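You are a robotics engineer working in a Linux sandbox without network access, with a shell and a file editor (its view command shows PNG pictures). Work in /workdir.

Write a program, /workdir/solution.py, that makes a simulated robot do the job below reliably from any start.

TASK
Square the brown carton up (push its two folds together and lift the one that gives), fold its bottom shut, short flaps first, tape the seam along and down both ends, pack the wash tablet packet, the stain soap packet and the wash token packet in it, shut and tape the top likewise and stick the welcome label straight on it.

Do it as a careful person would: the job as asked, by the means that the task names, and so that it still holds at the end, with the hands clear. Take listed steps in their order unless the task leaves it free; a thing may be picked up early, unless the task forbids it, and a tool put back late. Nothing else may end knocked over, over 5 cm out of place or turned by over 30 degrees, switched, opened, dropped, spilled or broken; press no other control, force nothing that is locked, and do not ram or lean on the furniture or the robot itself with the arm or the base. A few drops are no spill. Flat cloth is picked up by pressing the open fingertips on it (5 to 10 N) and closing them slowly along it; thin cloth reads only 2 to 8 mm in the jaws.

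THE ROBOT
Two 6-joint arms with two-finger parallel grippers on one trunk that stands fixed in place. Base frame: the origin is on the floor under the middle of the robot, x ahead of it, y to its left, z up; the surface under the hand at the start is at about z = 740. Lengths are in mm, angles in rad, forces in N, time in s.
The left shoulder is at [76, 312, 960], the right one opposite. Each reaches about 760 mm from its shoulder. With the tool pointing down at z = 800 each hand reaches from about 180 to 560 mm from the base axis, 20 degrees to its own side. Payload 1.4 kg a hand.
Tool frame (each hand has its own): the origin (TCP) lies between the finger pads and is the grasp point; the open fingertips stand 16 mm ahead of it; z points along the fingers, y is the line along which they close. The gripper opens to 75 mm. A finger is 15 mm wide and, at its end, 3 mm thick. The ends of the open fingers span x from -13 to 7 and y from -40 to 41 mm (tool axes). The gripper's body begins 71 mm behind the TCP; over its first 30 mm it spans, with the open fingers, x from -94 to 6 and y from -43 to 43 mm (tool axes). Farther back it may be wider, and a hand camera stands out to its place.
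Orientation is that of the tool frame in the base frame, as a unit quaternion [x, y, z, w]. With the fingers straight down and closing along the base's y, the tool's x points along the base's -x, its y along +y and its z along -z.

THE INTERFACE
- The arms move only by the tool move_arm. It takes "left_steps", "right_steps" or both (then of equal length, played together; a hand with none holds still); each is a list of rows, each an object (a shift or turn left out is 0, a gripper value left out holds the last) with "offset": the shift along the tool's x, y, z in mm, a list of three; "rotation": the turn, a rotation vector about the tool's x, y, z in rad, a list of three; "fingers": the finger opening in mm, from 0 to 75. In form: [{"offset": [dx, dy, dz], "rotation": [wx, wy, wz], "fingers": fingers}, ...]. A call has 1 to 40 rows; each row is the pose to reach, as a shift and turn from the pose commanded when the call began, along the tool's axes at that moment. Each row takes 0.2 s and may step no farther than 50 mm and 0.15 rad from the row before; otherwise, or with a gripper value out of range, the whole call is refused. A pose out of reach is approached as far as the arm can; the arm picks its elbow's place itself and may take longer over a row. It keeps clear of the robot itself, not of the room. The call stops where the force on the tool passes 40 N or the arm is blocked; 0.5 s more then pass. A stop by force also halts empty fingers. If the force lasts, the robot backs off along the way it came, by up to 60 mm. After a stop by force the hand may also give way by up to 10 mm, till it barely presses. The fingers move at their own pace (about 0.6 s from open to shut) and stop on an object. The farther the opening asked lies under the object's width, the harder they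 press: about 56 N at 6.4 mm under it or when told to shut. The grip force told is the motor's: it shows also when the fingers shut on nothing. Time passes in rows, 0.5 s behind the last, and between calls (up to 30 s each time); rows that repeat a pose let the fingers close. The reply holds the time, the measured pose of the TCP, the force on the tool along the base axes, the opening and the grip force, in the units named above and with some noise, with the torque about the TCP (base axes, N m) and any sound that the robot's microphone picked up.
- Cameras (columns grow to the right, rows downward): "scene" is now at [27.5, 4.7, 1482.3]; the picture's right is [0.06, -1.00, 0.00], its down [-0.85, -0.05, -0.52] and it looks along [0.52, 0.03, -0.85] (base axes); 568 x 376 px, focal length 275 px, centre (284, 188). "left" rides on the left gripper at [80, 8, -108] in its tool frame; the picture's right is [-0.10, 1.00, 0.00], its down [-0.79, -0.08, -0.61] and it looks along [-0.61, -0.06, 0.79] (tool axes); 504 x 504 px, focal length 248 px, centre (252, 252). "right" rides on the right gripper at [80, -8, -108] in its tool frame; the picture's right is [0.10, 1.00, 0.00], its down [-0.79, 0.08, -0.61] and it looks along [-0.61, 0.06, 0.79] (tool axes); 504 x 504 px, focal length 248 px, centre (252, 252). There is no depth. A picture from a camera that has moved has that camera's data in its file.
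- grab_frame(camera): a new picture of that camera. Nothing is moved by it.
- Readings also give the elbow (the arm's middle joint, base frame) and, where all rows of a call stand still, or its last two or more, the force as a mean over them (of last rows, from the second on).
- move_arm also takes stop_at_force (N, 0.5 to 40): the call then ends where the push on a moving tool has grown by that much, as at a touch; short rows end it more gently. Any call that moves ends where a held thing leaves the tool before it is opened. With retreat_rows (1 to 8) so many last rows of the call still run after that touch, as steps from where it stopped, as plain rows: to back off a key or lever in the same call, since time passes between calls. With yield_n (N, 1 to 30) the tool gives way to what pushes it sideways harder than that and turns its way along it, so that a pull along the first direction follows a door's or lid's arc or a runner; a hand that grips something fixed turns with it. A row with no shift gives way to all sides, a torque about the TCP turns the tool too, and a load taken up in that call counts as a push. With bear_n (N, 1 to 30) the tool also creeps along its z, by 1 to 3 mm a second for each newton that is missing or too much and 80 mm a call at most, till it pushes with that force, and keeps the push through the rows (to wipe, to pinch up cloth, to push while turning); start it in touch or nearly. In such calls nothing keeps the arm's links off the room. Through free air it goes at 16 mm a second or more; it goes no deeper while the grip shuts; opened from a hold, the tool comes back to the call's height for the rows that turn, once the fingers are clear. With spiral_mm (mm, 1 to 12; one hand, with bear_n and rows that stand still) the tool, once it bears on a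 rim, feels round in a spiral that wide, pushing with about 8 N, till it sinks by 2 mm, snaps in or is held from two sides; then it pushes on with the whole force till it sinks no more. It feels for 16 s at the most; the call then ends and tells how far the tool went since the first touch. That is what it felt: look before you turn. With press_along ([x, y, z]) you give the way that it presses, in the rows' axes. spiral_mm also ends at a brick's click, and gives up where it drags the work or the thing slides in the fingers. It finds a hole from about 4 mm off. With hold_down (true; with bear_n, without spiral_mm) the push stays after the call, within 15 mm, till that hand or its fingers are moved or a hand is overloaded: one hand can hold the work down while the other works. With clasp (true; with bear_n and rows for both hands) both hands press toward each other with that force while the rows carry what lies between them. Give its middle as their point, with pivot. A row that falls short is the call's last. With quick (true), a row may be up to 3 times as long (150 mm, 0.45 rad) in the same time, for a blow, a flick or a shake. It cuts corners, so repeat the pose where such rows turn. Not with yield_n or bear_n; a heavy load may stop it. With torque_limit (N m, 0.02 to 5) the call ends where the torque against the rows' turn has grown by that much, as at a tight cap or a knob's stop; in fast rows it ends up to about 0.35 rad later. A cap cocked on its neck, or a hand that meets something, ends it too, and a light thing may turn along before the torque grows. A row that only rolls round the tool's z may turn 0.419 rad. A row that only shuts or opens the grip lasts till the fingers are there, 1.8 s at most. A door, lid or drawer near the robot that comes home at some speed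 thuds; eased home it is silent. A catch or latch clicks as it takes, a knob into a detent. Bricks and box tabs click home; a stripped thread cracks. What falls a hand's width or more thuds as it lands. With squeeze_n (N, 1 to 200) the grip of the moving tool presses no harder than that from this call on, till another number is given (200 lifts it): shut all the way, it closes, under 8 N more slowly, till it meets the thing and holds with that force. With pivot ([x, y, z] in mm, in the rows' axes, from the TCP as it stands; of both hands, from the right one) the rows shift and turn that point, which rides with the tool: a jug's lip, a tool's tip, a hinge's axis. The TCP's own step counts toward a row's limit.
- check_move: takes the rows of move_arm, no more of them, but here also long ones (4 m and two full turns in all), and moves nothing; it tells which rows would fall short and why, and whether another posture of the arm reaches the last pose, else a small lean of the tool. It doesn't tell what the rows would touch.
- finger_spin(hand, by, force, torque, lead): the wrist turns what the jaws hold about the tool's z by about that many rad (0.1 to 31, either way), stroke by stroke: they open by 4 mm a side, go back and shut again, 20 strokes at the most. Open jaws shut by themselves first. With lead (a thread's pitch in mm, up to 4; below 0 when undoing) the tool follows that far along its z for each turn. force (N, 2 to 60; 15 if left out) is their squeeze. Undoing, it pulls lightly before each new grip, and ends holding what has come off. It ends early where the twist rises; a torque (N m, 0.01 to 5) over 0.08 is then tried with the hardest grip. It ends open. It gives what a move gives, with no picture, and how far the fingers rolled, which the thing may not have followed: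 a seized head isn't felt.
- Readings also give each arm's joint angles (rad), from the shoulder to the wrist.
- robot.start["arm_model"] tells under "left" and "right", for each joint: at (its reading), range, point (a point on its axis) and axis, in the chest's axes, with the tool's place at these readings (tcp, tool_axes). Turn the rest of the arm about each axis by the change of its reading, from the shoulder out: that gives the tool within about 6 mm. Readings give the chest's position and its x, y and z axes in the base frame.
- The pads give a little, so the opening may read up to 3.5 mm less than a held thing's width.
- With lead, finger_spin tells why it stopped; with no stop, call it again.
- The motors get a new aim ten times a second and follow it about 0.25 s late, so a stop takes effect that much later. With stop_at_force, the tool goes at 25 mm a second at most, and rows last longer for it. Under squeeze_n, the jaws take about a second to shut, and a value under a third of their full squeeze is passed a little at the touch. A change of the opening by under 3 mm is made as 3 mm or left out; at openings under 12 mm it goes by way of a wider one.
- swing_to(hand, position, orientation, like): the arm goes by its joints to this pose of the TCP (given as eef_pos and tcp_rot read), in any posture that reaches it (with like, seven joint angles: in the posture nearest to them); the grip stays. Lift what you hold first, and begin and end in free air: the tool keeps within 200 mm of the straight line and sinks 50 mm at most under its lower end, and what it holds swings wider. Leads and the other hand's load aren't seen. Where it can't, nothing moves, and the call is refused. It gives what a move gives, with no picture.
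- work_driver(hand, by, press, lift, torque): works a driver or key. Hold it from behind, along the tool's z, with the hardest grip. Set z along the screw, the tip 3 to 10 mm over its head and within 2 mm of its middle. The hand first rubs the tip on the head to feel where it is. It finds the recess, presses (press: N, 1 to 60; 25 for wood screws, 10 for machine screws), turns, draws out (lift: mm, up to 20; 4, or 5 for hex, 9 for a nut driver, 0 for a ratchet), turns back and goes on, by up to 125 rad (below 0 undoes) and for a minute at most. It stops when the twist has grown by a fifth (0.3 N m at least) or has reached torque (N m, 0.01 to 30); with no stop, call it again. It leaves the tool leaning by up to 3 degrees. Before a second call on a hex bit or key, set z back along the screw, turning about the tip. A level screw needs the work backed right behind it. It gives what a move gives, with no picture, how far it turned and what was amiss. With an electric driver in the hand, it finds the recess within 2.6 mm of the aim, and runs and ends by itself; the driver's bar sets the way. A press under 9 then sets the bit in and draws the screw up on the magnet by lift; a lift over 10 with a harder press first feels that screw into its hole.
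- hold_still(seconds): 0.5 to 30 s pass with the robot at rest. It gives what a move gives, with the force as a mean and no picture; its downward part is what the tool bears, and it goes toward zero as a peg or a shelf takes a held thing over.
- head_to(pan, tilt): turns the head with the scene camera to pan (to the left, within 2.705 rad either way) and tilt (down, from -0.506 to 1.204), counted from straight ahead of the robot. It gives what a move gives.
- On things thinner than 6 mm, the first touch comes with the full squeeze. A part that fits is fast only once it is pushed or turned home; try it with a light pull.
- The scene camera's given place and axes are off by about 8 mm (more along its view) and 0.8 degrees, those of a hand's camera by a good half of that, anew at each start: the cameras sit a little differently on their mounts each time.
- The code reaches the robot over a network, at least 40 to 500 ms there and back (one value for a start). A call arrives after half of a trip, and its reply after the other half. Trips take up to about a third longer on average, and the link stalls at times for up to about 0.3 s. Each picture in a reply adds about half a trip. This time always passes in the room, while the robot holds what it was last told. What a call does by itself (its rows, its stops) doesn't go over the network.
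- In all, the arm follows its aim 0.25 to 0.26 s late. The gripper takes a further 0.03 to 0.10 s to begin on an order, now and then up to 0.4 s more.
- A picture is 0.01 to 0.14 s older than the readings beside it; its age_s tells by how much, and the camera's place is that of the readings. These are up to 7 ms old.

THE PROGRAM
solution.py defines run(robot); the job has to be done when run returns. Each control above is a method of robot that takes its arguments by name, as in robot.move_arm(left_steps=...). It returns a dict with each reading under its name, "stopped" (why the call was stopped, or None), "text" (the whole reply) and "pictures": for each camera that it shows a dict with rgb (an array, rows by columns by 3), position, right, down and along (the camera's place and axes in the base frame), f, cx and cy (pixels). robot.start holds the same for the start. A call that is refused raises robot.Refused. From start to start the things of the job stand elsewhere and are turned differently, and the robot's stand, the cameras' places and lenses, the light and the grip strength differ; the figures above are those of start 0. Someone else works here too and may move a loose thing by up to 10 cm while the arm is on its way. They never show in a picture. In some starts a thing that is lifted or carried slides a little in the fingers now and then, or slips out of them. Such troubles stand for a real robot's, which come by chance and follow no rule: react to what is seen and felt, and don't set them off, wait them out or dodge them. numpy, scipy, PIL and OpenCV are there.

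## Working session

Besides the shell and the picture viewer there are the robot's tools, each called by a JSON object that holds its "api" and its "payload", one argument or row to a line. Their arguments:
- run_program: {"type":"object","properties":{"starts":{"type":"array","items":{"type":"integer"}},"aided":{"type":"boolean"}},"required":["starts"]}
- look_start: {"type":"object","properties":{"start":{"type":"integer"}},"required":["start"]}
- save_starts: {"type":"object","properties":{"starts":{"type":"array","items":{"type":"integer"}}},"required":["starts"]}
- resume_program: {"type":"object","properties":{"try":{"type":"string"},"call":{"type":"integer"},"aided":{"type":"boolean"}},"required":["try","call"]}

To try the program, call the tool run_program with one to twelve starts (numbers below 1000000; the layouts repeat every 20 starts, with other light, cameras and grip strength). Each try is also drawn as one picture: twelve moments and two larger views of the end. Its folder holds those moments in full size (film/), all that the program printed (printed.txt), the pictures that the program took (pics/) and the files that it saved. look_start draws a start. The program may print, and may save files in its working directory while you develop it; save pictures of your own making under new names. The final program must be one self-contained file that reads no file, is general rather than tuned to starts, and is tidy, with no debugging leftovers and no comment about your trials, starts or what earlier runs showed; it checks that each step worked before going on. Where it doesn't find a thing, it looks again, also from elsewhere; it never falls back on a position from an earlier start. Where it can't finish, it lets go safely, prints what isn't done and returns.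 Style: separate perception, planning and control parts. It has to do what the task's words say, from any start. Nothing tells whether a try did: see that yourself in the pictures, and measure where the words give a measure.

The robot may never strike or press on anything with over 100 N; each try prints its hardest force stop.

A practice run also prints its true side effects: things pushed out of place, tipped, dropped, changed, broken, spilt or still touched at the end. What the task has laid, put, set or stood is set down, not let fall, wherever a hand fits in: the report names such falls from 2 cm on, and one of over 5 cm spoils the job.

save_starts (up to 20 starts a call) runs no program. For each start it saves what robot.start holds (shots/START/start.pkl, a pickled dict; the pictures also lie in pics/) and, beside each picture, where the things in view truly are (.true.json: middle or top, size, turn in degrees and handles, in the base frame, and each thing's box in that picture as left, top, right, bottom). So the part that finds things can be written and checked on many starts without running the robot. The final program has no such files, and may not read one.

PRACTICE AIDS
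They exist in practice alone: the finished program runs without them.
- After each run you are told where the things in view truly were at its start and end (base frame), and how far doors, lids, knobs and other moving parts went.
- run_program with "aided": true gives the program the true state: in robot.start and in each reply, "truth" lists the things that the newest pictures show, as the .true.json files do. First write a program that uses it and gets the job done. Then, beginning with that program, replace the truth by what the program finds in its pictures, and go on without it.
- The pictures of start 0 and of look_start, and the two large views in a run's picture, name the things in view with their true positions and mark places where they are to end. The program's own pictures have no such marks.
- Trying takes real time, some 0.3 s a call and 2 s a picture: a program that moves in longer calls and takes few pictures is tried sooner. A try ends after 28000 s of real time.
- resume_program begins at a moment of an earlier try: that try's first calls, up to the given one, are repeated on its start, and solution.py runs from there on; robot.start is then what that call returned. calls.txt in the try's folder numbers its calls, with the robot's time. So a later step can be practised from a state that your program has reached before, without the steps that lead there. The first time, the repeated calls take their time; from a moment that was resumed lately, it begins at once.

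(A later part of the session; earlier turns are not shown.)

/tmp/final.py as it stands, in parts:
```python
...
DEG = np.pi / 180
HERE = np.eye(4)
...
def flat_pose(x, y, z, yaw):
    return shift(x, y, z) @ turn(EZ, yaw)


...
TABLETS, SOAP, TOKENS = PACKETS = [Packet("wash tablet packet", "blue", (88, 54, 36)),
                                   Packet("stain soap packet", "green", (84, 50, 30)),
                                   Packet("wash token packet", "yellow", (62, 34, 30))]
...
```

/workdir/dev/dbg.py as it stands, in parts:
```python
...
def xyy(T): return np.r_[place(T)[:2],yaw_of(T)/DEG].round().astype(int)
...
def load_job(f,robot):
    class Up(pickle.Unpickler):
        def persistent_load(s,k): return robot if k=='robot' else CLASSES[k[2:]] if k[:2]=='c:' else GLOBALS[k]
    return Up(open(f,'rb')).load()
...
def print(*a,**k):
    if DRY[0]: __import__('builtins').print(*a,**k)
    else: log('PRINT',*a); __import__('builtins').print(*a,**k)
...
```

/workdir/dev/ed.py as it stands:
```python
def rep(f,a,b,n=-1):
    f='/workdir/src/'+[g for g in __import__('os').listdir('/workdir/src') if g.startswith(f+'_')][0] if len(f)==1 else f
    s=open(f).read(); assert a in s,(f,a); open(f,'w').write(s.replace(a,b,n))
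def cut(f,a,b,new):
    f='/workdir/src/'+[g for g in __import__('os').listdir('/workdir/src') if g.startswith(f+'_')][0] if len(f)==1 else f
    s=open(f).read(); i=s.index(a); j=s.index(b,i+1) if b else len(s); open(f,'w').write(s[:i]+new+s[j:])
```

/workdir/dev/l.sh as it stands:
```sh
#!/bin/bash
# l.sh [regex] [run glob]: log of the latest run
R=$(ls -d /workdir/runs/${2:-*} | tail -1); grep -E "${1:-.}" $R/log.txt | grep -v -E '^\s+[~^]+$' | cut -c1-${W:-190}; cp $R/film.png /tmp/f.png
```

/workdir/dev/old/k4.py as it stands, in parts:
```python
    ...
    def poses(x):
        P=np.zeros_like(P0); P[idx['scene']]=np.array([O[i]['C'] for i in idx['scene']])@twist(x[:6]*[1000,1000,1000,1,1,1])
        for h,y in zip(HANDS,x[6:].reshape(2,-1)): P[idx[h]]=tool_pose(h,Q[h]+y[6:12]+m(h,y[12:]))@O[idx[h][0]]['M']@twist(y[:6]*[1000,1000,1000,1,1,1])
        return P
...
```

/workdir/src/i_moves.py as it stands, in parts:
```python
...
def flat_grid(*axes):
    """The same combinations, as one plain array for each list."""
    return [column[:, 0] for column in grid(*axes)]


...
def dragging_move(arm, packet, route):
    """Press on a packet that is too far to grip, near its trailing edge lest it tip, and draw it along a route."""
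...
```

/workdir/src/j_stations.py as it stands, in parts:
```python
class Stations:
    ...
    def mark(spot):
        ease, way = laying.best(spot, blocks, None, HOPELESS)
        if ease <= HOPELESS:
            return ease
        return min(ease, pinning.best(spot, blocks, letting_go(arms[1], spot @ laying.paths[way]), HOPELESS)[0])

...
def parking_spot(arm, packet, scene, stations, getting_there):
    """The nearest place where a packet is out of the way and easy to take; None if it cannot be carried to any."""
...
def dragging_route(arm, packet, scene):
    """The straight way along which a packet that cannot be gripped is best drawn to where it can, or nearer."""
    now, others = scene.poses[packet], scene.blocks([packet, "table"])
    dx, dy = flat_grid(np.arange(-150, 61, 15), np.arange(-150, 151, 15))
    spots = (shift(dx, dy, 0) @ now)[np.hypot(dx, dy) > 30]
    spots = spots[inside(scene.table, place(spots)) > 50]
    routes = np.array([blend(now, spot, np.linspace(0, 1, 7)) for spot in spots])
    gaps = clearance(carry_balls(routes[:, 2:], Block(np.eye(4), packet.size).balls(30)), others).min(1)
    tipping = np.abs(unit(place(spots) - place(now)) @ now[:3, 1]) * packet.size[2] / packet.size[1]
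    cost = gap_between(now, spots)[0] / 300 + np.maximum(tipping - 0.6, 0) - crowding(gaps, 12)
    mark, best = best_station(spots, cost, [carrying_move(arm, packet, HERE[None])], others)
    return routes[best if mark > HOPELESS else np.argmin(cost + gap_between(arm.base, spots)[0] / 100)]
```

```bash
cd /workdir/dev; ls ../runs/119_start92/pics | grep png | tail -42 | tr '\n' ' '; grep -n "token" ../runs/120_start92/log.txt | cut -c1-150; sed -n '/^def picking_move/,/^def packing_move/p;/^def carrying_move/,/^def [a-z_]*(.*):$/p;/^def dragging_move/,/^$/p' ../src/i_moves.py | head -70; ls ../runs/120_start92 | tr '\n' ' '
```

```text
503_left.png 512_scene.png 513_left.png 514_right.png 516_scene.png 517_left.png 523_scene.png 524_left.png 536_scene.png 537_left.png 538_scene.png 540_scene.png 541_left.png 547_scene.png 548_left.png 557_scene.png 558_left.png 559_scene.png 561_scene.png 562_left.png 570_scene.png 573_scene.png 574_left.png 575_right.png 576_scene.png 577_left.png 578_right.png 579_scene.png 583_scene.png 584_left.png 588_scene.png 589_left.png 590_right.png 591_scene.png 592_scene.png 593_left.png 594_right.png 595_scene.png 596_scene.png 597_left.png 598_right.png 599_scene.png 45:SEE #48 wash token packet 1.97 [197 298 116] err [-9.6 -1.3 -0.2]
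49:STEP park wash token packet
50:STEP drag_packet wash token packet 
53:SEE #52 wash token packet 1.92 [200 301 102] err [ -6.7   1.7 -13.9]
56:SEE #55 wash token packet 1.98 [193 301 116] err [-13.7   2.   -0. ]
59:SEE #58 wash token packet 1.97 [191 300 117] err [-16.3   1.    1.1]
63:SEE #63 wash token packet 1.96 [234 274 117] err [-15.3   1.7   1.4]
64:STEP carry_low left wash token packet 
66:SEE #66 wash token packet 2.00 [237 274 117] err [-11.9   1.5   0.9]
77:SEE #76 wash token packet 2.00 [258 379 118] err [-13.1   1.7   0.9]
865:==== STEP pack the wash token packet #525
866:STEP lower_in wash token packet
869:SEE #529 wash token packet 1.98 [258 379 118] err [-13.3   2.2   0.8]
def carrying_move(arm, thing, route):
    """Take a packet or the gun and carry it just above the table along a route."""
    if thing is GUN:
        slants = np.array([15, 0, 30, 45, -15])
        grips, cost = np.array([gun_grip(slant, False) for slant in slants]), np.abs(slants - 10) / 150
    else:
        grips, cost = packet_grips(thing, [0, -15, 15, -30, 30, -45, 45], [0, -10, 10])
    return Move(arm, hovering(route @ grips[:, None], 60, 60), cost, thing.opening, room=10)


def picking_move(arm, packet):
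def picking_move(arm, packet):
    """Take a packet from straight above, high up, so that the fingers find room beside the others in the carton."""
    grips, cost = packet_grips(packet, [0], depth=PACKING_DEPTH)
    return Move(arm, hovering(grips[:, None], 70), cost, packet.opening, room=10)


def packing_move(arm, packet):
def dragging_move(arm, packet, route):
    """Press on a packet that is too far to grip, near its trailing edge lest it tip, and draw it along a route."""
    back = unit(place(route[0]) - place(route[-1]))
    edge = np.min((packet.size[:2] / 2 - 5) / (np.abs(back @ route[0][:3, :2]) + 1e-6))
    hands, tilts = orientations(-EZ, 70 * DEG)
    spots = shift(place(route) + np.array([edge, edge / 2, 0])[:, None, None, None] * back + packet.size[2] / 2 * EZ)
    return Move(arm, hovering(spots @ hands[:, None] @ inv(TIP), 40, 40), tilts / 2 + [[0], [0.8], [1.1]], room=8)

calls.txt ck_1-find_49.pkl ck_10-pack_545.pkl ck_11-fold_692.pkl ck_12-tape_783.pkl ck_13-put_798.pkl ck_14-stick_861.pkl ck_2-make_77.pkl ck_3-square_186.pkl ck_4-stand_208.pkl ck_5-fold_316.pkl ck_6-tape_420.pkl ck_7-turn_461.pkl ck_8-pack_501.pkl ck_9-pack_525.pkl ck_fetch_gun_340.pkl ck_fetch_gun_702.pkl ck_fold_long_flap_289.pkl ck_fold_long_flap_315.pkl ck_fold_long_flap_632.pkl ck_fold_long_flap_691.pkl ck_fold_short_flaps_250.pkl ck_fold_short_flaps_570.pkl ck_peel_label_831.pkl ck_shift_shut_440.pkl ck_shift_shut_648.pkl ck_shift_shut_665.pkl ck_slide_flat_119.pkl ck_slide_flat_148.pkl ck_slide_flat_90.pkl ck_true_up_226.pkl ck_turn_by_flap_263.pkl ck_turn_by_flap_478.pkl ck_turn_by_flap_587.pkl ck_turn_by_flap_604.pkl film film.png log.txt pics printed.txt solution.py 
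```

```bash
cd /workdir/dev; ls ../runs/119_start92/pics | grep png | sed -n '24,44p' | tr '\n' ' '; python3 -c "
import cv2,numpy as np,glob
d='/workdir/runs/119_start92/pics/'
S=sorted(glob.glob(d+'0*_scene.png'))[1:5]
I=[cv2.resize(cv2.imread(f)[150:330,60:300],None,fx=2,fy=2) for f in S[:1]+[d+'%d_scene.png'%n for n in (559,561,570)]]
J=[cv2.resize(cv2.imread(d+f),(480,480)) for f in ('562_left.png','574_left.png','584_left.png','589_left.png')]
cv2.imwrite('/tmp/a.png',np.vstack([np.hstack(I),np.hstack(J)]))"; sed -n '/^def packet_grips/,/^def carrying/p' ../src/i_moves.py
```

```text
057_right.png 062_scene.png 063_left.png 068_scene.png 069_left.png 071_scene.png 072_left.png 085_scene.png 086_left.png 087_scene.png 091_scene.png 092_left.png 093_right.png 098_scene.png 099_left.png 100_right.png 103_scene.png 104_left.png 105_right.png 129_scene.png 130_left.png def packet_grips(packet, tilts, leans=(0,), alongs=(0,), depth=22.0):
    """Ways of holding a packet by its long sides, in its own frame, and their costs."""
    tilt, lean, along, flip = flat_grid(tilts, leans, alongs, [0, 180])
    tips = shift(along, 0, packet.size[2] / 2 - depth) @ turn(EY, -tilt * DEG) @ turn(EX, lean * DEG)
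    return turn(EZ, flip * DEG) @ tips @ DOWN @ inv(TIP), np.abs(tilt - tilts[0]) / 150 + np.abs(lean) / 40


def gun_grip(slant, backward):
    """The tool in the gun's frame. Only a hand that holds the gun backward can lead it through the stroke."""
    return frame([-50, -16, -6], np.array([np.sin(slant * DEG), 0, -np.cos(slant * DEG)]), EX if backward else -EX)


def carrying_move(arm, thing, route):
```

View /tmp/a.png

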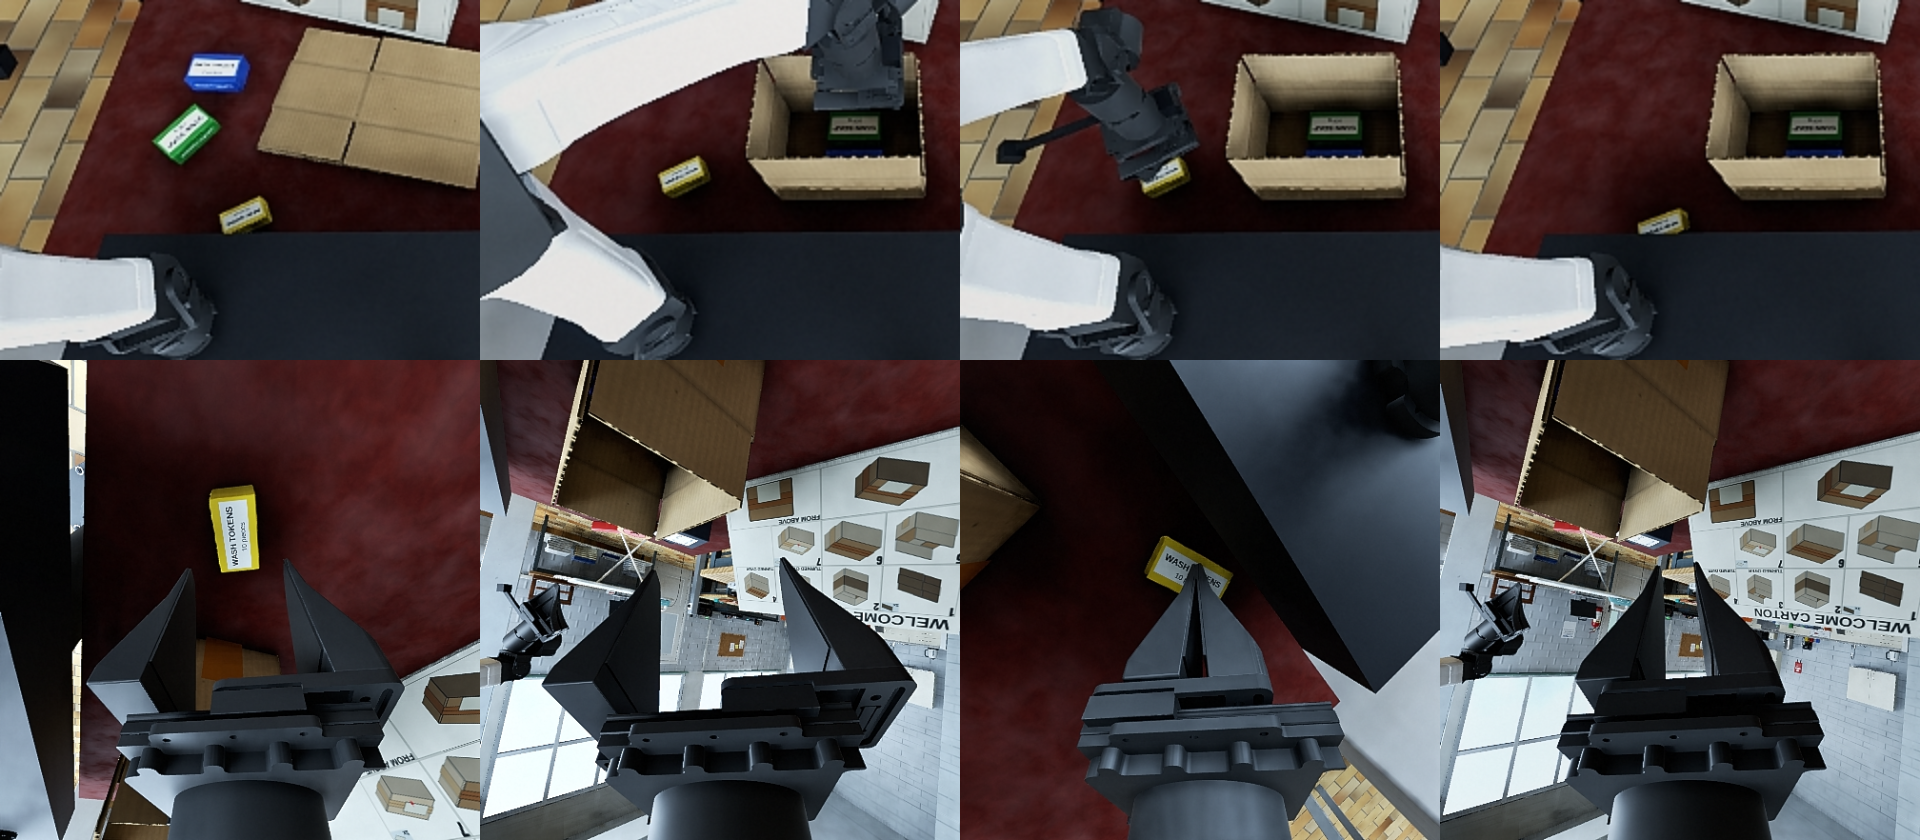

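```bash
cd /workdir/dev; python3 - <<'E'
from ed import *
rep('j','''flat_grid(np.arange(-150, 61, 15), np.arange(-150, 151, 15))''','''flat_grid(np.arange(-150, 151, 15), np.arange(-150, 151, 15))''')
E
cat > t_92.py <<'E'
from base import *
job=load_job('/workdir/runs/120_start92/ck_9-pack_525.pkl',None)[0]; c=job.control; sc=job.scene; arm=c.left
print(sc.table.round().astype(int).tolist(), xyy(sc.poses[job.carton]))
for x in (150,175,200):
  for y in (150,240,330,420):
    out=[]
    for yaw in (0,60,117):
        t0=time.process_time()
        sc.poses[TOKENS]=flat_pose(x,y,TOKENS.level,yaw*DEG)
        try:
            s=parking_spot(arm,TOKENS,sc,job.stations,functools.partial(job.carrying_mark,arm,TOKENS))
            if s is None:
                r=dragging_route(arm,TOKENS,sc); m=job.mark([dragging_move(arm,TOKENS,r)],HERE,TOKENS)
                out.append('drag %s %.1f'%(xyy(r[-1])[:2],m))
            else: out.append('carry %s'%xyy(s))
        except Exception as e: out.append(repr(e)[:40])
    print(x,y,out)
E
python3 t_92.py
```

```text
[[838, -472], [825, 591], [819, 594], [807, 599], [795, 600], [665, 602], [639, 602], [204, 594], [195, 594], [192, 592], [186, 584], [180, 527], [178, -521], [178, -536], [184, -584], [186, -588], [189, -592], [192, -593], [239, -593], [271, -593], [814, -585], [826, -579]] [301 122 -91]
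150 150 ['drag [300 240] -14.5', 'drag [300 255] -14.5', 'drag [285 270] -14.5']
150 240 ['drag [300 315] -14.6', 'drag [300 345] -14.6', 'drag [300 345] -14.6']
150 330 ['drag [300 330] -14.7', 'drag [300 375] -14.7', 'drag [300 345] -14.7']
150 420 ['drag [300 420] -14.5', 'drag [300 465] -14.5', 'drag [270 525] -14.5']
175 150 ['drag [250 195] -14.5', 'drag [250 255] -14.5', 'drag [250 255] -14.5']
175 240 ['drag [280 315] -0.8', 'drag [265 330] -0.8', 'drag [265 360] -0.8']
175 330 ['carry [260 360   0]', 'drag [265 360] -0.5', 'drag [280 345] -0.5']
175 420 ['carry [260 420   0]', 'drag [265 450] -0.5', 'drag [265 390] -0.5']
200 150 ['drag [260 195] -14.4', 'drag [350 255] -13.8', 'drag [350 105] -14.5']
200 240 ['drag [275 315] 0.5', 'drag [230 300] -0.3', 'drag [245 360] 0.3']
200 330 ['carry [260 360   0]', 'carry [260 360  60]', 'drag [230 405] 0.9']
200 420 ['carry [260 420   0]', 'carry [260 420  60]', 'carry [260 420 117]']
```

```bash
cd /workdir/dev; W=190 ./l.sh "." 120_start100 | sed -n '/STEP lay_label/,$p' | grep -v "box \[" | head -50; sed -n '/^LABEL_OPENING/,$p' ../src/i_moves.py
```

```text
STEP lay_label 
   #892 t1605 r [447 117 941] lag [-1 -7 -6] F [-2 -4 -1] w 0.0 m0.46
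SEE #894 carton 1.78 [ 465   93 -166] [88 85 98 81 94] err [-1.3 -6.  -0.9] z792 W87 BT=90 FT=90 LT=97
   #895 t1608 r [447 122 946] lag [ 1 -7 -6] F [-1 -2  0] w 0.0 m0.44
   #896 t1610 r [450 125 923] lag [ 3 -6 -3] F [-2 -2  0] w 0.0 m0.46
   #897 t1614 r [419 112 857] lag [ 5 -3  6] F [ 0 -1  2] w 0.0 m0.58
   #898 t1618 l [483 138 885] lag [-8  4 -5] F [-1  1  1] w 0.0 m0.38
   #899 t1625 l [437 131 846] lag [ 1 -6 29] F [ 1  3 11] w 0.0 m0.57
   #900 t1626 r [417 110 853] lag [ 4 -5 -2] F [-1 -3  0] w 11.5 m0.58
   #901 t1628 r [385 101 854] lag [  3  -5 -10] F [ 0  0 -1] w 11.5 m0.63
   #902 t1631 l [430 134 885] lag [-7  3 -6] F [ 0  0 -1] w 0.0 m0.46
STEP smooth_label
   #903 t1635 l [ 298  300 1018] lag [-2  1  4] F [1 0 1] w 0.0 m0.18
   #904 t1639 r [ 314 -304 1012] lag [ 0 -2  4] F [ 2 -1  1] w 11.5 m0.28
SEE #907 carton 1.96 [ 464   95 -166] [88 87 98 81 94] err [-1.  -5.2 -0.3] z792 W87 BT=90 FT=90 LT=97
   #908 t1645 l [497 145 887] lag [-8  3 -3] F [ 5 -2  0] w 0.0 m0.34
   #915 t1705 l [409  95 881] lag [-7  3 -9] F [ 0  0 -1] w 0.0 m0.52
   #916 t1708 l [ 298  302 1019] lag [-1  3  5] F [1 1 0] w 0.0 m0.18
SEE #919 carton 1.96 [ 464   95 -166] [88 88 97 81 94] err [-1.  -5.4 -0.3] z792 W87 BT=90 FT=90 LT=97
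CK 14-stick 920
   cpu 12
   #921 t1714 l [ 384  421 1109] lag [-1 -2  1] F [-2  0 -2] w 74.8 m0.46
   #922 t1717 r [ 396 -428 1104] lag [-3 -1  5] F [ 0 -1  1] w 74.5 m0.52
PRINT Done.
FINAL {'carton': ([443.0, 174.0, 792.0], 14.0), 'welcome label': ([458.0, 134.0, 845.0], -76.0), 'red tape gun': ([425.0, -509.0, 769.0], -6.0), 'label feeder': ([592.0, -252.0, 777.0], -84.
```

```bash
cd /workdir/src; cat b_arm.py m_control.py
```

```text
# ======================================================================================================================
# Models: the arms
# ======================================================================================================================

DOWN = turn(EY, np.pi)
TIP = shift(0, 0, 16)                       # the fingertips in the tool frame
WRIST = np.array([-44, 0, -166.3])          # where the last two axes meet, in the tool frame
UPPER_ARM, FOREARM, FOREARM_BEND, WRIST_LINK = 264.0, np.hypot(245, 60), np.arctan2(60, 245), 74.0
JOINT_LOW = np.array([-2.583, -1.536, 0.035, -1.536, 0.035, -2.059])
JOINT_HIGH = np.array([3.019, 2.059, 3.054, 1.536, 3.107, 2.059])
JOINT_STIFFNESS = np.array([80, 80, 80, 10, 10, 10]) * 1000.0      # N mm / rad
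OPEN = 75.0
NOTHING = np.zeros((0, 4))


def joint_margin(q):
    """How far (rad) a posture is from the joints' stops, a stretched elbow, and a hand folded to the arm."""
    return np.min([np.minimum(q - JOINT_LOW, JOINT_HIGH - q).min(-1), (q[..., 2] - FOREARM_BEND - 0.25) / 2,
                   3.7 - q[..., 2] - q[..., 3]], 0)


def within_limits(q, margin=0.02):
    q = np.clip(q, JOINT_LOW + margin, JOINT_HIGH - margin)
    q[..., 2] = np.maximum(q[..., 2], FOREARM_BEND + 0.15 + 3 * margin)
    return q


def finger_balls(opening):
    """Points on the two wedge-shaped fingers, in the tool frame."""
    level, back = [-45, -42, -32, -27, -20, -5, 16], [-98, -98, -68, -58, -45, -28, -7]
    thick = [36, 34, 28, 25, 20, 10, 3]
    rows = []
    for z in (16, 8, 0, -8, -17, -26, -34, -42):
        x0, t = np.interp(z, level, back), np.interp(z, level, thick)
        for x in np.linspace(x0, 7, int((7 - x0) / 20) + 2):
            rows += [(x, s * (opening / 2 + y), z, 0) for s in (-1, 1) for y in ((0, t) if opening > 8 else (t,))]
    return np.array(rows)


class Arm:
    """One arm: where its links lie for given joint readings, and what is known of its present state."""
    holding, grip = None, HERE      # the thing in its fingers, and the tool's pose in that thing's frame

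    def __init__(self, name):
        self.name, self.side = name, 1 if name == "left" else -1
        self.base, self.zero = shift(60, 300 * self.side, 960), np.zeros(6)     # zero: true joint angles less readings
        self.camera = np.eye(4)                                                 # the hand's camera in the tool frame
        self.q, self.width, self.other = np.zeros(6), OPEN, None

    def links(self, q):
        """Frames at the six joints and at the TCP."""
        s, q = self.side, np.moveaxis(q + self.zero, -1, 0)
        steps = [self.base @ turn(EZ, -s * q[0]), shift(20, 0, 0) @ turn(EY, q[1]),
                 shift(0, 0, UPPER_ARM) @ turn(EY, q[2] - np.pi / 2), shift(245, 0, 60) @ turn(EY, q[3] - np.pi / 2),
                 shift(0, 0, -WRIST_LINK) @ turn(EX, s * (q[4] - np.pi / 2)), turn(EZ, s * q[5]), DOWN @ shift(-WRIST)]
        return list(itertools.accumulate(steps, np.matmul))

    def pose(self, q=None):
        return self.links(self.q if q is None else q)[-1]

    def tip(self):
        return place(self.pose() @ TIP)

    def joints(self, T):
        """Joint readings for tool poses; the elbow is stretched where the arm is too short."""
        T = inv(self.base) @ T
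        w = carry(T, WRIST)
        azimuth = np.arctan2(w[..., 1], w[..., 0])
        R = turn(EZ, -azimuth) @ T @ DOWN
        sway = np.arcsin(np.clip(-R[..., 1, 2], -1, 1))
        pitch, roll = np.arctan2(R[..., 0, 2], R[..., 2, 2]), np.arctan2(R[..., 1, 0], R[..., 1, 1])
        out = np.hypot(w[..., 0], w[..., 1]) - 20 + WRIST_LINK * np.sin(pitch)
        up = w[..., 2] + WRIST_LINK * np.cos(pitch)
        cosine = (out ** 2 + up ** 2 - UPPER_ARM ** 2 - FOREARM ** 2) / (2 * UPPER_ARM * FOREARM)
        bend = np.arccos(np.clip(cosine, -1, 1))
        shoulder = np.arctan2(out, up) - np.arctan2(FOREARM * np.sin(bend), UPPER_ARM + FOREARM * np.cos(bend))
        elbow, s = bend + FOREARM_BEND, self.side
        return np.stack([-s * azimuth, shoulder, elbow, wrap(pitch + np.pi - shoulder - elbow),
                         s * sway + np.pi / 2, s * roll], -1) - self.zero

    def emptied(self):
        """Whether what it should hold has slipped out of its fingers."""
        return self.holding is not None and self.width < self.holding.width - 7

    def margin(self, T):
        return joint_margin(self.joints(T))

    def strain(self, q, force, at):
        """By how much the soft joints give while the tool point `at` exerts the force."""
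        links, s = self.links(q), self.side
        axes = np.stack([L[..., :3, :3] @ a for L, a in zip(links, [-s * EZ, EY, EY, EY, s * EX, s * EZ])], -2)
        levers = carry(links[6], at)[..., None, :] - np.stack([place(L) for L in links[:6]], -2)
        return np.sum(axes * np.cross(levers, np.asarray(force, float)[..., None, :]), -1) / JOINT_STIFFNESS

    def sag(self, q):
        """By how much the joints give under the weight of what the hand holds."""
        return self.strain(q, self.holding.weight * EZ, place(inv(self.grip))) if self.holding else 0.0

    def pressing(self, T, force, at=place(TIP)):
        """The command under which the arm rests at T while its tool point `at` exerts the force."""
        q = self.joints(T)
        return self.pose(q + self.strain(q, force, at))

    def hand_balls(self, opening=None, load=None):
        """Fingers, rack, motor, camera and load as rows of x, y, z, radius in the tool frame."""
        opening = self.width if opening is None else opening
        if load is None:
            load = carry_balls(inv(self.grip), self.holding.hull()) if self.holding else NOTHING
        half = 31 + 0.375 * opening
        rack = [(x, y, -58, 16) for x in np.linspace(-82, -9, 4) for y in np.linspace(-half, half, 5)]
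        body = [(x, y, -86, 16) for x in (-78, -44, -10) for y in (-26, 0, 26)]
        motor = [(-44, 0, z, 31) for z in np.linspace(-100, -170, 4)]
        camera = [(x, 8 * self.side, z, r) for x, z, r in ((84, -120, 22), (56, -112, 14), (32, -104, 14), (10, -100, 14))]
        return np.r_[finger_balls(opening), rack + body + motor + camera, load]

    def balls(self, q=None, hand=None):
        """Hand, wrist, forearm and upper arm in a posture, as balls in the base frame."""
        links = self.links(self.q if q is None else q)
        upper = np.array([(0, 0, z, 40) for z in (165, 215)], float)
        forearm = np.array([(x, 0, 60 * min(1, x / 70), 36) for x in (0, 60, 120, 180, 245)])
        wrist = np.array([(0, 0, 0, 42), (35, 0, -40, 34), (50, 0, -74, 33), (78, 0, -74, 33)], float)
        return np.concatenate([carry_balls(links[6], self.hand_balls() if hand is None else hand),
                               carry_balls(links[3], wrist), carry_balls(links[2], forearm), carry_balls(links[1], upper)], -2)

    def hiding(self):
        """Balls that cover all of the arm that may be in a camera's way."""
        links, balls = self.links(self.q), self.balls()
        upper = np.array([(0, 0, z, 44) for z in np.linspace(-20, UPPER_ARM, 8)])
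        fore = np.array([(x, 0, 60 * min(1, x / 70), 40) for x in (30, 90, 150, 210)])
        balls[:, 3] = np.maximum(balls[:, 3] + 4, 11)
        return np.r_[balls, carry_balls(links[1], upper), carry_balls(links[2], fore)]


# ======================================================================================================================
# Control
# ======================================================================================================================


def in_rows(paths, step, spin):
    """Cut paths of equal length into rows no longer than a step and a spin."""
    gaps = [gap_between(path[:-1], path[1:]) for path in paths.values()]
    time = np.r_[0, np.cumsum(np.max([np.maximum(d / step, a / spin) for d, a in gaps], 0) + 1e-6)]
    long = np.flatnonzero(np.diff(time) > 1)
    corners = np.unique(np.r_[0, long, long + 1, len(time) - 1])
    ticks = np.concatenate([np.linspace(time[a], time[b], int(np.ceil(time[b] - time[a])) + 1)[1:]
                            for a, b in zip(corners, corners[1:])])
    at = np.interp(ticks, time, np.arange(len(time)))
    leg = np.minimum(at.astype(int), len(time) - 2)
    return {arm: blend(path[leg], path[leg + 1], at - leg) for arm, path in paths.items()}


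class Control:
    """Moves the two arms and takes pictures. Poses are true ones; the robot is told them in its own terms."""

    def __init__(self, robot, scene):
        self.robot, self.scene = robot, scene
        self.left, self.right = self.arms = Arm("left"), Arm("right")
        self.left.other, self.right.other = self.right, self.left
        self.nominal = {arm: Arm(arm.name) for arm in self.arms}    # the arms as the robot believes them to be
        self.scene_camera = None                                    # its true pose, once that is known
        self.excess = {}                                            # of brightness, for each hand's camera and for None
        self.unsure = set(self.arms)                                # arms whose command is known only roughly
        self.halted, self.sounds = None, []
        self.note(robot.start)
        self.told = {arm: self.read_joints(arm) for arm in self.arms}       # the postures last commanded
        for arm, nominal in self.nominal.items():
            nominal.camera = inv(nominal.pose(self.told[arm])) @ told_pose(robot.start["pictures"][arm.name])
            arm.camera = nominal.camera

    def note(self, reply):
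        self.reply = reply
        self.sounds += [str(value) for key, value in reply.items() if "heard" in key or "sound" in key]
        for arm in self.arms:
            arm.q, arm.width = self.read_joints(arm), reply[arm.name + "_width"]

    def read_joints(self, arm):
        T = shift(self.reply[arm.name + "_eef_pos"])
        T[:3, :3] = Rotation.from_quat(self.reply[arm.name + "_tcp_rot"]).as_matrix()
        return self.nominal[arm].joints(T)

    def meant(self, arm):
        """The posture that the last command should give in free air."""
        return self.told[arm] - arm.sag(self.told[arm])

    def aim(self, arm):
        return arm.pose(self.meant(arm))

    def view(self, arm=None):
        """A new picture of a hand's camera, or of the scene camera."""
        name = arm.name if arm else "scene"
        picture = self.robot.grab_frame(camera=name)["pictures"][name]
        pose = told_pose(picture) if self.scene_camera is None else self.scene_camera
        if arm:
            arm.q = self.nominal[arm].joints(told_pose(picture) @ inv(self.nominal[arm].camera))
            pose = arm.pose() @ arm.camera
        return View(picture, pose, np.concatenate([a.hiding() for a in self.arms]), self.excess.get(arm, 0.0))

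    def play(self, rows, fingers=None, **options):
        """Send rows of poses ({arm: poses}, of equal length). Returns how many were done before any halt.

        `fingers` gives for an arm an opening, or a first and a last one.
        """
        postures = {arm: arm.joints(poses) for arm, poses in rows.items()}
        postures = {arm: within_limits(q + arm.sag(q)) for arm, q in postures.items()}
        count = len(next(iter(rows.values())))
        for first in range(0, count, 40):
            steps = {}
            for arm, q in postures.items():
                relative = inv(self.nominal[arm].pose(self.told[arm])) @ self.nominal[arm].pose(q[first:first + 40])
                steps[arm.name + "_steps"] = [dict(offset=p.tolist(), rotation=w.tolist())
                                              for p, w in zip(place(relative), rotvec(relative))]
                if fingers and arm in fingers:
                    ramp = np.linspace(*np.broadcast_to(fingers[arm], 2), count + 1)[1 + first:]
                    for row, opening in zip(steps[arm.name + "_steps"], ramp):
                        row["fingers"] = float(min(opening, OPEN))
            strain = {arm: self.told[arm] - arm.q for arm in rows}
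            try:
                self.note(self.robot.move_arm(**steps, **options))
            except self.robot.Refused as refusal:
                raise Trouble("a move was refused: %s" % refusal) from None
            shortfalls = ("%s: %s" % item for item in self.reply.items() if "out of reach" in item[0])
            self.halted = self.reply["stopped"] or next(shortfalls, None)
            if self.reply["stopped"]:
                self.told.update({arm: arm.q for arm in rows})
            elif self.halted:
                self.told.update({arm: arm.q + strain[arm] for arm in rows})
                self.unsure |= set(rows)
            if self.halted:
                return first + int(re.findall(r"row (\d+)", self.halted + " row 1")[0]) - 1
            self.told.update({arm: q[first:first + 40][-1] for arm, q in postures.items()})
        return count

    def follow(self, paths, step=20.0, spin=0.1, fingers=None, **options):
        """Go straight from pose to pose ({arm: pose or poses}), the hands in step with each other."""
        for _ in range(8):
            rows = in_rows({arm: np.r_[self.aim(arm)[None], np.reshape(path, (-1, 4, 4))] for arm, path in paths.items()}, step, spin)
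            done = self.play(rows, fingers, **options)
            if not self.halted or "stop_at_force" in options:
                return
            if "left the tool" not in self.halted or any(arm.holding for arm in paths):
                break
            paths = {arm: poses[done:] for arm, poses in rows.items()}      # empty fingers that brush card can seem to lose it
            fingers = fingers and {arm: np.ravel(opening)[-1] for arm, opening in fingers.items()}
        raise Trouble("a move ended early: " + self.halted)

    def grip(self, arms, opening, **options):
        """Open or shut the jaws, and again if the robot halts them on the way."""
        for _ in range(3):
            self.play({arm: self.aim(arm)[None] for arm in arms}, dict.fromkeys(arms, opening), **options)
            if "left the tool" not in (self.halted or ""):
                break

    def lift(self, arms, by=50.0):
        """Stop pressing and go straight up."""
        self.follow({arm: shift(0, 0, np.array([6, by])) @ arm.pose() for arm in arms}, 12)

    def ease_off(self, arm, fingers=None):
        """Stop pressing and draw a hand back a little, as far as that can be done."""
        back = shift(0, 0, 20) @ arm.pose() @ shift(0, 0, -25)
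        self.play(in_rows({arm: np.array([self.aim(arm), arm.pose()])}, 10, 0.1), fingers)
        self.play(in_rows({arm: np.array([self.aim(arm), back])}, 10, 0.1))

    def restate(self, arm):
        """Tell a hand in free air its pose outright, if a call that fell short has left its command in doubt."""
        if arm in self.unsure:
            q = within_limits(self.told[arm], 0.05)
            self.told[arm], T = q, self.nominal[arm].pose(q)
            goal = dict(position=place(T).tolist(), orientation=Rotation.from_matrix(T[:3, :3]).as_quat().tolist())
            with contextlib.suppress(self.robot.Refused):
                self.note(self.robot.swing_to(hand=arm.name, like=np.insert(q, 2, 0).tolist(), **goal))
                self.unsure.discard(arm)

    def travel(self, arm, goal, opening=None, without=(), step=40.0):
        """Bring a hand to a pose through free air, round whatever is in the way."""
        q = arm.joints(goal)
        if joint_margin(q) < -0.02:
            raise Trouble("a place is out of the %s hand's reach" % arm.name)
        hand = arm.hand_balls()
        if opening is not None:
            hand = np.r_[arm.hand_balls(max(opening, arm.width)), finger_balls(min(opening, arm.width))]
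        for room in (22, 35, 50):
            self.restate(arm)
            way = route(arm, arm.q, q, hand, self.scene.blocks(without), arm.other.hiding(), room)
            postures = [np.linspace(a, b, int(np.abs(b - a).max() / 0.05) + 2)[1:] for a, b in zip(way, way[1:])]
            try:
                return self.follow({arm: arm.pose(np.concatenate(postures))}, step, 0.13 * step / 40, None if opening is None else {arm: opening})
            except Trouble:
                if room == 50 or "out of reach" not in (self.halted or ""):
                    raise

    def corrected(self, arm, goal, gain=1.0):
        """The command that should bring a hand to a pose under the load that it bears now."""
        return arm.pose(within_limits(self.meant(arm) + gain * (arm.joints(goal) - arm.q)))

    def settle(self, goals, within=1.5):
        """Take up the joints' sag and friction, so that the hands reach some poses, unless they rest on something."""
        def miss(arm):
            return np.linalg.norm(place(goals[arm] @ TIP) - arm.tip())

        aims, hardly_less = {arm: self.aim(arm) for arm in goals}, {arm: max(8, 0.7 * miss(arm)) for arm in goals}
        for last in (False, False, True):
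            if max(map(miss, goals)) < within:
                break
            resting = [arm for arm in goals if last and miss(arm) > hardly_less[arm]]
            self.follow({arm: aims[arm] if arm in resting else self.corrected(arm, T) for arm, T in goals.items()})


class Contact:
    """Leads a tool point from pose to pose while it bears on something, and learns what the stiffness model misses."""

    def __init__(self, arm, point=place(TIP)):
        self.arm, self.point = arm, point
        self.trim, self.goal, self.normal = np.zeros(6), None, None

    def at(self):
        return carry(self.arm.pose(), self.point)

    def command(self, goal, force=np.zeros(3)):
        arm, q = self.arm, self.arm.joints(goal)
        self.goal, self.normal = goal, unit(force + 1e-9) * np.any(force)
        return arm.pose(q + arm.strain(q, force, self.point) + self.trim)

    def learn(self, gain=0.6):
        """Trim the next commands by what the last one has missed, except in the direction of the force."""
        along = self.normal * ((self.at() - carry(self.goal, self.point)) @ self.normal)
        self.trim = np.clip(self.trim + gain * (self.arm.joints(shift(along) @ self.goal) - self.arm.q), -0.12, 0.12)
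```

```bash
cd /workdir/dev; grep -H "HALT" ../runs/120_*/log.txt ../runs/11[78]_*/log.txt | grep -v "left the tool" | cut -c1-210; sed -n '/^LABEL_SPOTS/,$p' ../src/i_moves.py; cat ../runs/119_start100/printed.txt ../runs/119_start90/printed.txt ../runs/116_start78/printed.txt | cut -c1-250
```

```text
../runs/120_start100/log.txt:   HALT stopped in row 12 (right hand): the arm was blocked; the commanded pose is now the measured one gap 27
../runs/120_start100/log.txt:   HALT stopped in row 5 (right hand): the arm was blocked; the commanded pose is now the measured one gap 53
../runs/120_start100/log.txt:   HALT stopped in row 1 (right hand): the force on the tool passed its limit at 40 N (the readings are from after the stop); the commanded pose is now the measured one gap 90
../runs/120_start100/log.txt:   HALT left hand out of reach, approached as far as the arm can: row 2 (row 2: joint 4 at its end (1 is at the shoulder); short by 7.0 mm and 0.087 rad) gap 90
../runs/120_start100/log.txt:   HALT stopped in row 18 (left hand): the arm was blocked (hand on something outside); the commanded pose is now the measured one gap 90
../runs/120_start92/log.txt:   HALT right hand out of reach, approached as far as the arm can: row 2 (row 2: the arm would meet the robot's body; short by 7.0 mm and 0.017 rad) gap 90
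LABEL_SPOTS = np.array([turn(EZ, end) @ shift(0, side * 33, LONG_HINGE + 2) @ inv(ACROSS) for end in (0, np.pi) for side in (1, -1)])


def laying_move(arm, roll):
    """Set the label's free end down and swing round that end until all lies; then draw the finger from under it."""
    slope, = grid([33, 40, 48])
    free, angle = LABEL.size[1] - BITE, ((slope + DROOP) * np.array([1, 1, 0.75, 0.5, 0.25, 0, 0])) * DEG
    y = LABEL.size[1] / 2 - free * np.cos(angle) - [0, 0, 0, 1, 2, 3, 36]
    z = free * np.sin(angle) + [30, 2, 2, 3, 4, 5, 18]
    return Move(arm, label_pinch(y, z, slope, roll), (slope[:, 0] - 33) / 60, 12, room=2)


def dabbing_move(arm, spots):
    """Press shut fingers on some spots of the label."""
    hands, tilts = orientations(-EZ, 40 * DEG, rolls=12)
    return Move(arm, hovering(shift(np.array(spots, float)) @ hands[:, None] @ inv(TIP), 45, 45), tilts / 2, room=10)


def pinning_move(arm):
    """Press the label down from its free end up to the fingers that hold it."""
    return dabbing_move(arm, [(0, 35, 0), (0, 12, 0), (0, -10, 0)])


def letting_go(arm, path):
    """The room that a hand needs at the end of its path with the label."""
    balls = np.concatenate(arm.balls(arm.joints(path[5:])))
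    balls[:, 3] += np.where(balls[:, 3] > 0, 25, 5)
    return balls


def crosswise_moves(arms, stance):
    """All that is done while the seam runs from left to right."""
    return short_flap_moves(arms) + [packing_move(arms[0], packet) for packet in PACKETS if stance == "on bottom"]


def closing_moves(arms):
    return taping_moves(arms) + long_flap_moves(arms[0]) + long_flap_moves(arms[1])


Trouble (stick the label on): a move ended early: stopped in row 18 (left hand): the arm was blocked (hand on something outside); the commanded pose is now the measured one.
Done.
Trouble (tape the bottom): a move ended early: stopped in row 10 (right hand): the held thing left the tool; the commanded pose is now the measured one.
Trouble (stick the label on): a move ended early: stopped in row 5 (left hand): the force on the tool passed its limit at 40 N (the readings are from after the stop); the commanded pose is now the measured one.
Done.
Trouble (stick the label on): a move ended early: stopped in row 9 (left hand): the force on the tool passed its limit at 40 N (the readings are from after the stop); the commanded pose is now the measured one.
Done.
```

```bash
cd /workdir/dev; grep -n -B9 -A7 "row 18 (left hand)" ../runs/120_start100/log.txt | grep -v "box \[" | head -24 | cut -c1-200; echo ....; grep -n -B12 -A5 "HALT stopped in row 12 (right" ../runs/120_start100/log.txt | cut -c1-170;  echo ....; grep -n -B5 -A14 "HALT stopped in row 5 (right" ../runs/120_start100/log.txt | grep -v "held err"| cut -c1-200
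```

```text
1425-   #854 t1537 r [353  73 894] lag [-3  1 -2] F [1 0 0] w 0.0 m0.41
1427-SEE #857 carton 1.94 [460  89 159] [87 87 98 86 94] err [-1.3 -4.8 -0.6] z792 W87 BT=90 FT=90 LT=97
1428-   #859 t1550 l [565 110 848] lag [0 2 3] F [-1  0  2] w 0.0 m0.57
1429-   #859 t1550 r [356  74 847] lag [-1  3  2] F [0 0 1] w 0.0 m0.47
1430-   #860 t1555 l [540 162 852] lag [ 82 -36  71] F [ 0  0 -1] w 0.0 m0.69
1431-   #860 t1555 r [383  19 846] lag [-4 46 33] F [ 1 -1  0] w 0.0 m0.53
1433:   HALT stopped in row 18 (left hand): the arm was blocked (hand on something outside); the commanded pose is now the measured one gap 90
1434:RAISE a move ended early: stopped in row 18 (left hand): the arm was blocked (hand on something outside); the commanded pose is now the measured one follow:1862 < slide:2311 < place_for_label:284
1435:PRINT Trouble (stick the label on): a move ended early: stopped in row 18 (left hand): the arm was blocked (hand on something outside); the commanded pose is now the measured one.
1436-STEP recover
1437-   #861 t1556 l [536 161 851] lag [-4 -1 -1] F [0 0 1] w 19.9 m0.69
1439-   #862 t1558 l [517 170 881] lag [-7  1 -8] F [2 0 1] w 19.9 m0.69
1440-   #863 t1559 r [385  19 847] lag [1 1 1] F [0 0 1] w 19.9 m0.53
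1442-   #864 t1561 r [378   9 883] lag [-2 -2 -7] F [4 3 0] w 19.9 m0.50
....
1176-   #712 t1235 r [ 275  182 1007] lag [12 10 67] F [1 2 0] w 21.8 m0.47 ('heard', 'rip')
1177-      held err [1.4 8.9 3.1] yaw -21.0 tilt 89
1178-  roll [89.   0.6 13.1] [88. 12. 42.] (0, -6.0) ['rip']
1179-   #713 t1236 r [ 255  189 1004] lag [11 10 64] F [1 0 0] w 21.8 m0.46 ('heard', 'rip')
1180-      held err [1.  8.1 3. ] yaw -21.0 tilt 89
1181-  roll [106.9   0.2  13. ] [106.  12.  41.] (0, -6.0) ['rip']
1182-   #714 t1239 l [475 147 882] lag [-1 -1 -2] F [-1  0 -1] w 0.0 m0.29
1183-   #715 t1240 l [466 117 883] lag [ 0 -1 -2] F [5 0 0] w 0.0 m0.38
1184-   #716 t1242 l [467 117 850] lag [ 1 -1  5] F [-1  0  0] w 0.0 m0.43
1185-   #717 t1245 l [465 121 842] lag [ 25 -35  66] F [ 1  0 21] w 0.0 m0.43
1186-   #718 t1249 r [241 193 987] lag [ -2  -2 -18] F [-1  0 -3] w 21.8 m0.51
1187-      box [461  94 -21] z792 tilt0 up0 W87 BT=90 FT=90 LT=97 RB=90 RT=92
1188:   HALT stopped in row 12 (right hand): the arm was blocked; the commanded pose is now the measured one gap 27
1189-      held err [-2.2  9.7  0.9] yaw -22.0 tilt 86
1190-RAISE a move ended early: stopped in row 12 (right hand): the arm was blocked; the commanded pose is now the measured one follow:1862 < roll:1970 < down_near_end:200
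1191-  roll [122.6   6.5  -5.6] [113.  13.  40.] (0, 0) []
1192-PRINT Trouble (tape the top): a move ended early: stopped in row 12 (right hand): the arm was blocked; the commanded pose is now the measured one.
1193-STEP recover
....
297-   #218 t375 r [329 -51 887] lag [1 5 8] F [0 1 3] w 40.7 m0.56
298-      box [364  51 -87] z866 tilt0 up180 W90 LB=129 RB=123
299-   #219 t378 l [318 143 881] lag [ 0 -8  6] F [1 0 1] w 30.2 m0.60
300-   #219 t378 r [329 -56 885] lag [ 1  7 10] F [0 0 0] w 29.2 m0.58
301-      box [364  51 -87] z866 tilt0 up180 W90 LB=139 RB=136
302:   HALT stopped in row 5 (right hand): the held thing left the tool; the commanded pose is now the measured one gap 57
303-   #220 t380 l [319 144 881] lag [ 1 -6  6] F [ 0 -4  4] w 30.2 m0.60
304-   #220 t380 r [329 -57 884] lag [1 6 9] F [-2 -1  2] w 29.0 m0.58
305-   #221 t382 l [318 149 880] lag [ 0 -1  5] F [ 0  0 -1] w 18.1 m0.60
306-   #221 t382 r [329 -62 884] lag [1 2 8] F [ 0 -1 -1] w 17.4 m0.58
307-      box [364  51 -87] z866 tilt0 up180 W90 LB=155 RB=153
308-   HALT stopped in row 1 (left hand): the held thing left the tool; the commanded pose is now the measured one gap 62
309-   #222 t383 l [318 149 880] lag [0 0 0] F [ 0 -1  0] w 18.1 m0.59
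310-   #222 t383 r [329 -62 883] lag [0 0 0] F [0 0 0] w 17.4 m0.58
311-   #223 t384 l [317 152 880] lag [-1  3  0] F [ 0 -1  0] w 11.1 m0.58
312-   #223 t384 r [328 -64 883] lag [-1 -2  0] F [0 0 0] w 11.1 m0.58
313-      box [364  52 -87] z866 tilt0 up180 W89 LB=166 RB=165
314-   HALT stopped in row 1 (right hand): the held thing left the tool; the commanded pose is now the measured one gap 63
315-   #224 t385 l [317 153 880] lag [0 0 0] F [ 1 -1  0] w 11.1 m0.59
316-   #224 t385 r [328 -64 884] lag [0 0 0] F [0 0 0] w 11.1 m0.58
--
895-   #572 t995 r [365  12 819] lag [-2  3 14] F [0 2 4] w 41.8 m0.36
896-      box [411 113 -90] z792 tilt0 up0 W87 FB=90 LB=90 LT=122 RB=90 RT=116
897-   #573 t998 l [370 205 809] lag [  2 -10   7] F [1 0 0] w 29.6 m0.67
898-   #573 t998 r [365   6 817] lag [-2  4 16] F [-1  1  0] w 30.2 m0.38
899-      box [411 113 -90] z792 tilt0 up0 W87 FB=90 LB=90 LT=138 RB=90 RT=128
900:   HALT stopped in row 5 (right hand): the held thing left the tool; the commanded pose is now the measured one gap 73
901-   #574 t1000 l [371 206 808] lag [  2 -10   7] F [0 0 0] w 29.4 m0.67
902-   #574 t1000 r [365   6 817] lag [-2  4 15] F [0 2 1] w 30.0 m0.38
903-      box [411 113 -90] z792 tilt0 up0 W87 FB=90 LB=90 LT=139 RB=90 RT=129
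904-   HALT stopped in row 9 (right hand): the held thing left the tool; the commanded pose is now the measured one gap 75
905-   #575 t1003 l [371 208 807] lag [ 3 -8  6] F [ 0 -1  3] w 29.4 m0.67
906-   #575 t1003 r [366   5 815] lag [-1  4 14] F [3 3 5] w 29.8 m0.38
907-      box [411 113 -90] z792 tilt0 up0 W87 FB=90 LB=90 LT=140 RB=90 RT=130
908-   #576 t1005 l [371 212 807] lag [ 3 -3  6] F [ 0  1 -1] w 17.2 m0.67
909-   #576 t1005 r [364   1 815] lag [-2 -1 14] F [0 0 0] w 18.9 m0.38
910-      box [411 113 -91] z792 tilt0 up0 W87 FB=90 LB=90 LT=157 RB=90 RT=147
911-   HALT stopped in row 1 (left hand): the held thing left the tool; the commanded pose is now the measured one gap 78
912-   #577 t1006 l [371 212 807] lag [0 0 0] F [ 0  0 -1] w 17.2 m0.67
913-   #577 t1006 r [365   1 815] lag [0 0 0] F [0 0 0] w 18.9 m0.38
914-   #578 t1007 l [372 215 807] lag [ 1  3 -1] F [ 0  1 -1] w 10.3 m0.67
--
1194-   #719 t1251 l [482  96 917] lag [ 18 -20  69] F [ 4 -1  1] w 19.9 m0.41
1195-      box [461  95 -21] z792 tilt0 up0 W87 BT=90 FT=90 LT=97 RB=90 RT=92
1196-   #720 t1253 l [477 117 956] lag [ 13 -13  68] F [-5 -1 -2] w 19.9 m0.36
1197-   #721 t1255 r [237 189 965] lag [ -4  -3 -19] F [-1  0 -3] w 21.8 m0.54
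1198-      box [462  94 -21] z792 tilt0 up0 W87 BT=90 FT=90 LT=97 RB=90 RT=92
1199:   HALT stopped in row 5 (right hand): the arm was blocked; the commanded pose is now the measured one gap 53
1201-   #722 t1258 r [ 232  171 1044] lag [ 0  2 38] F [ 2  1 -4] w 21.8 m0.47
1203-   #723 t1261 l [ 375  442 1111] lag [-10  19   3] F [1 0 2] w 19.9 m0.52
1204-STEP put_back right
1205-   #726 t1283 r [ 402 -546  787] lag [ 12  22 -29] F [-2  1 -3] w 21.8 m0.34
1206-      box [462  94 -21] z793 tilt1 up1 W87 FT=90 LT=97
1208-   #727 t1285 r [ 406 -545  745] lag [ 16  23 -13] F [-4  1  4] w 21.8 m0.33
1210-   #728 t1286 r [ 396 -561  747] lag [ 25  29 -26] F [ 2 -1 -2] w 21.8 m0.36
1212-   #729 t1287 r [ 382 -567  750] lag [ 18  28 -35] F [-2  2 -3] w 21.8 m0.37
```

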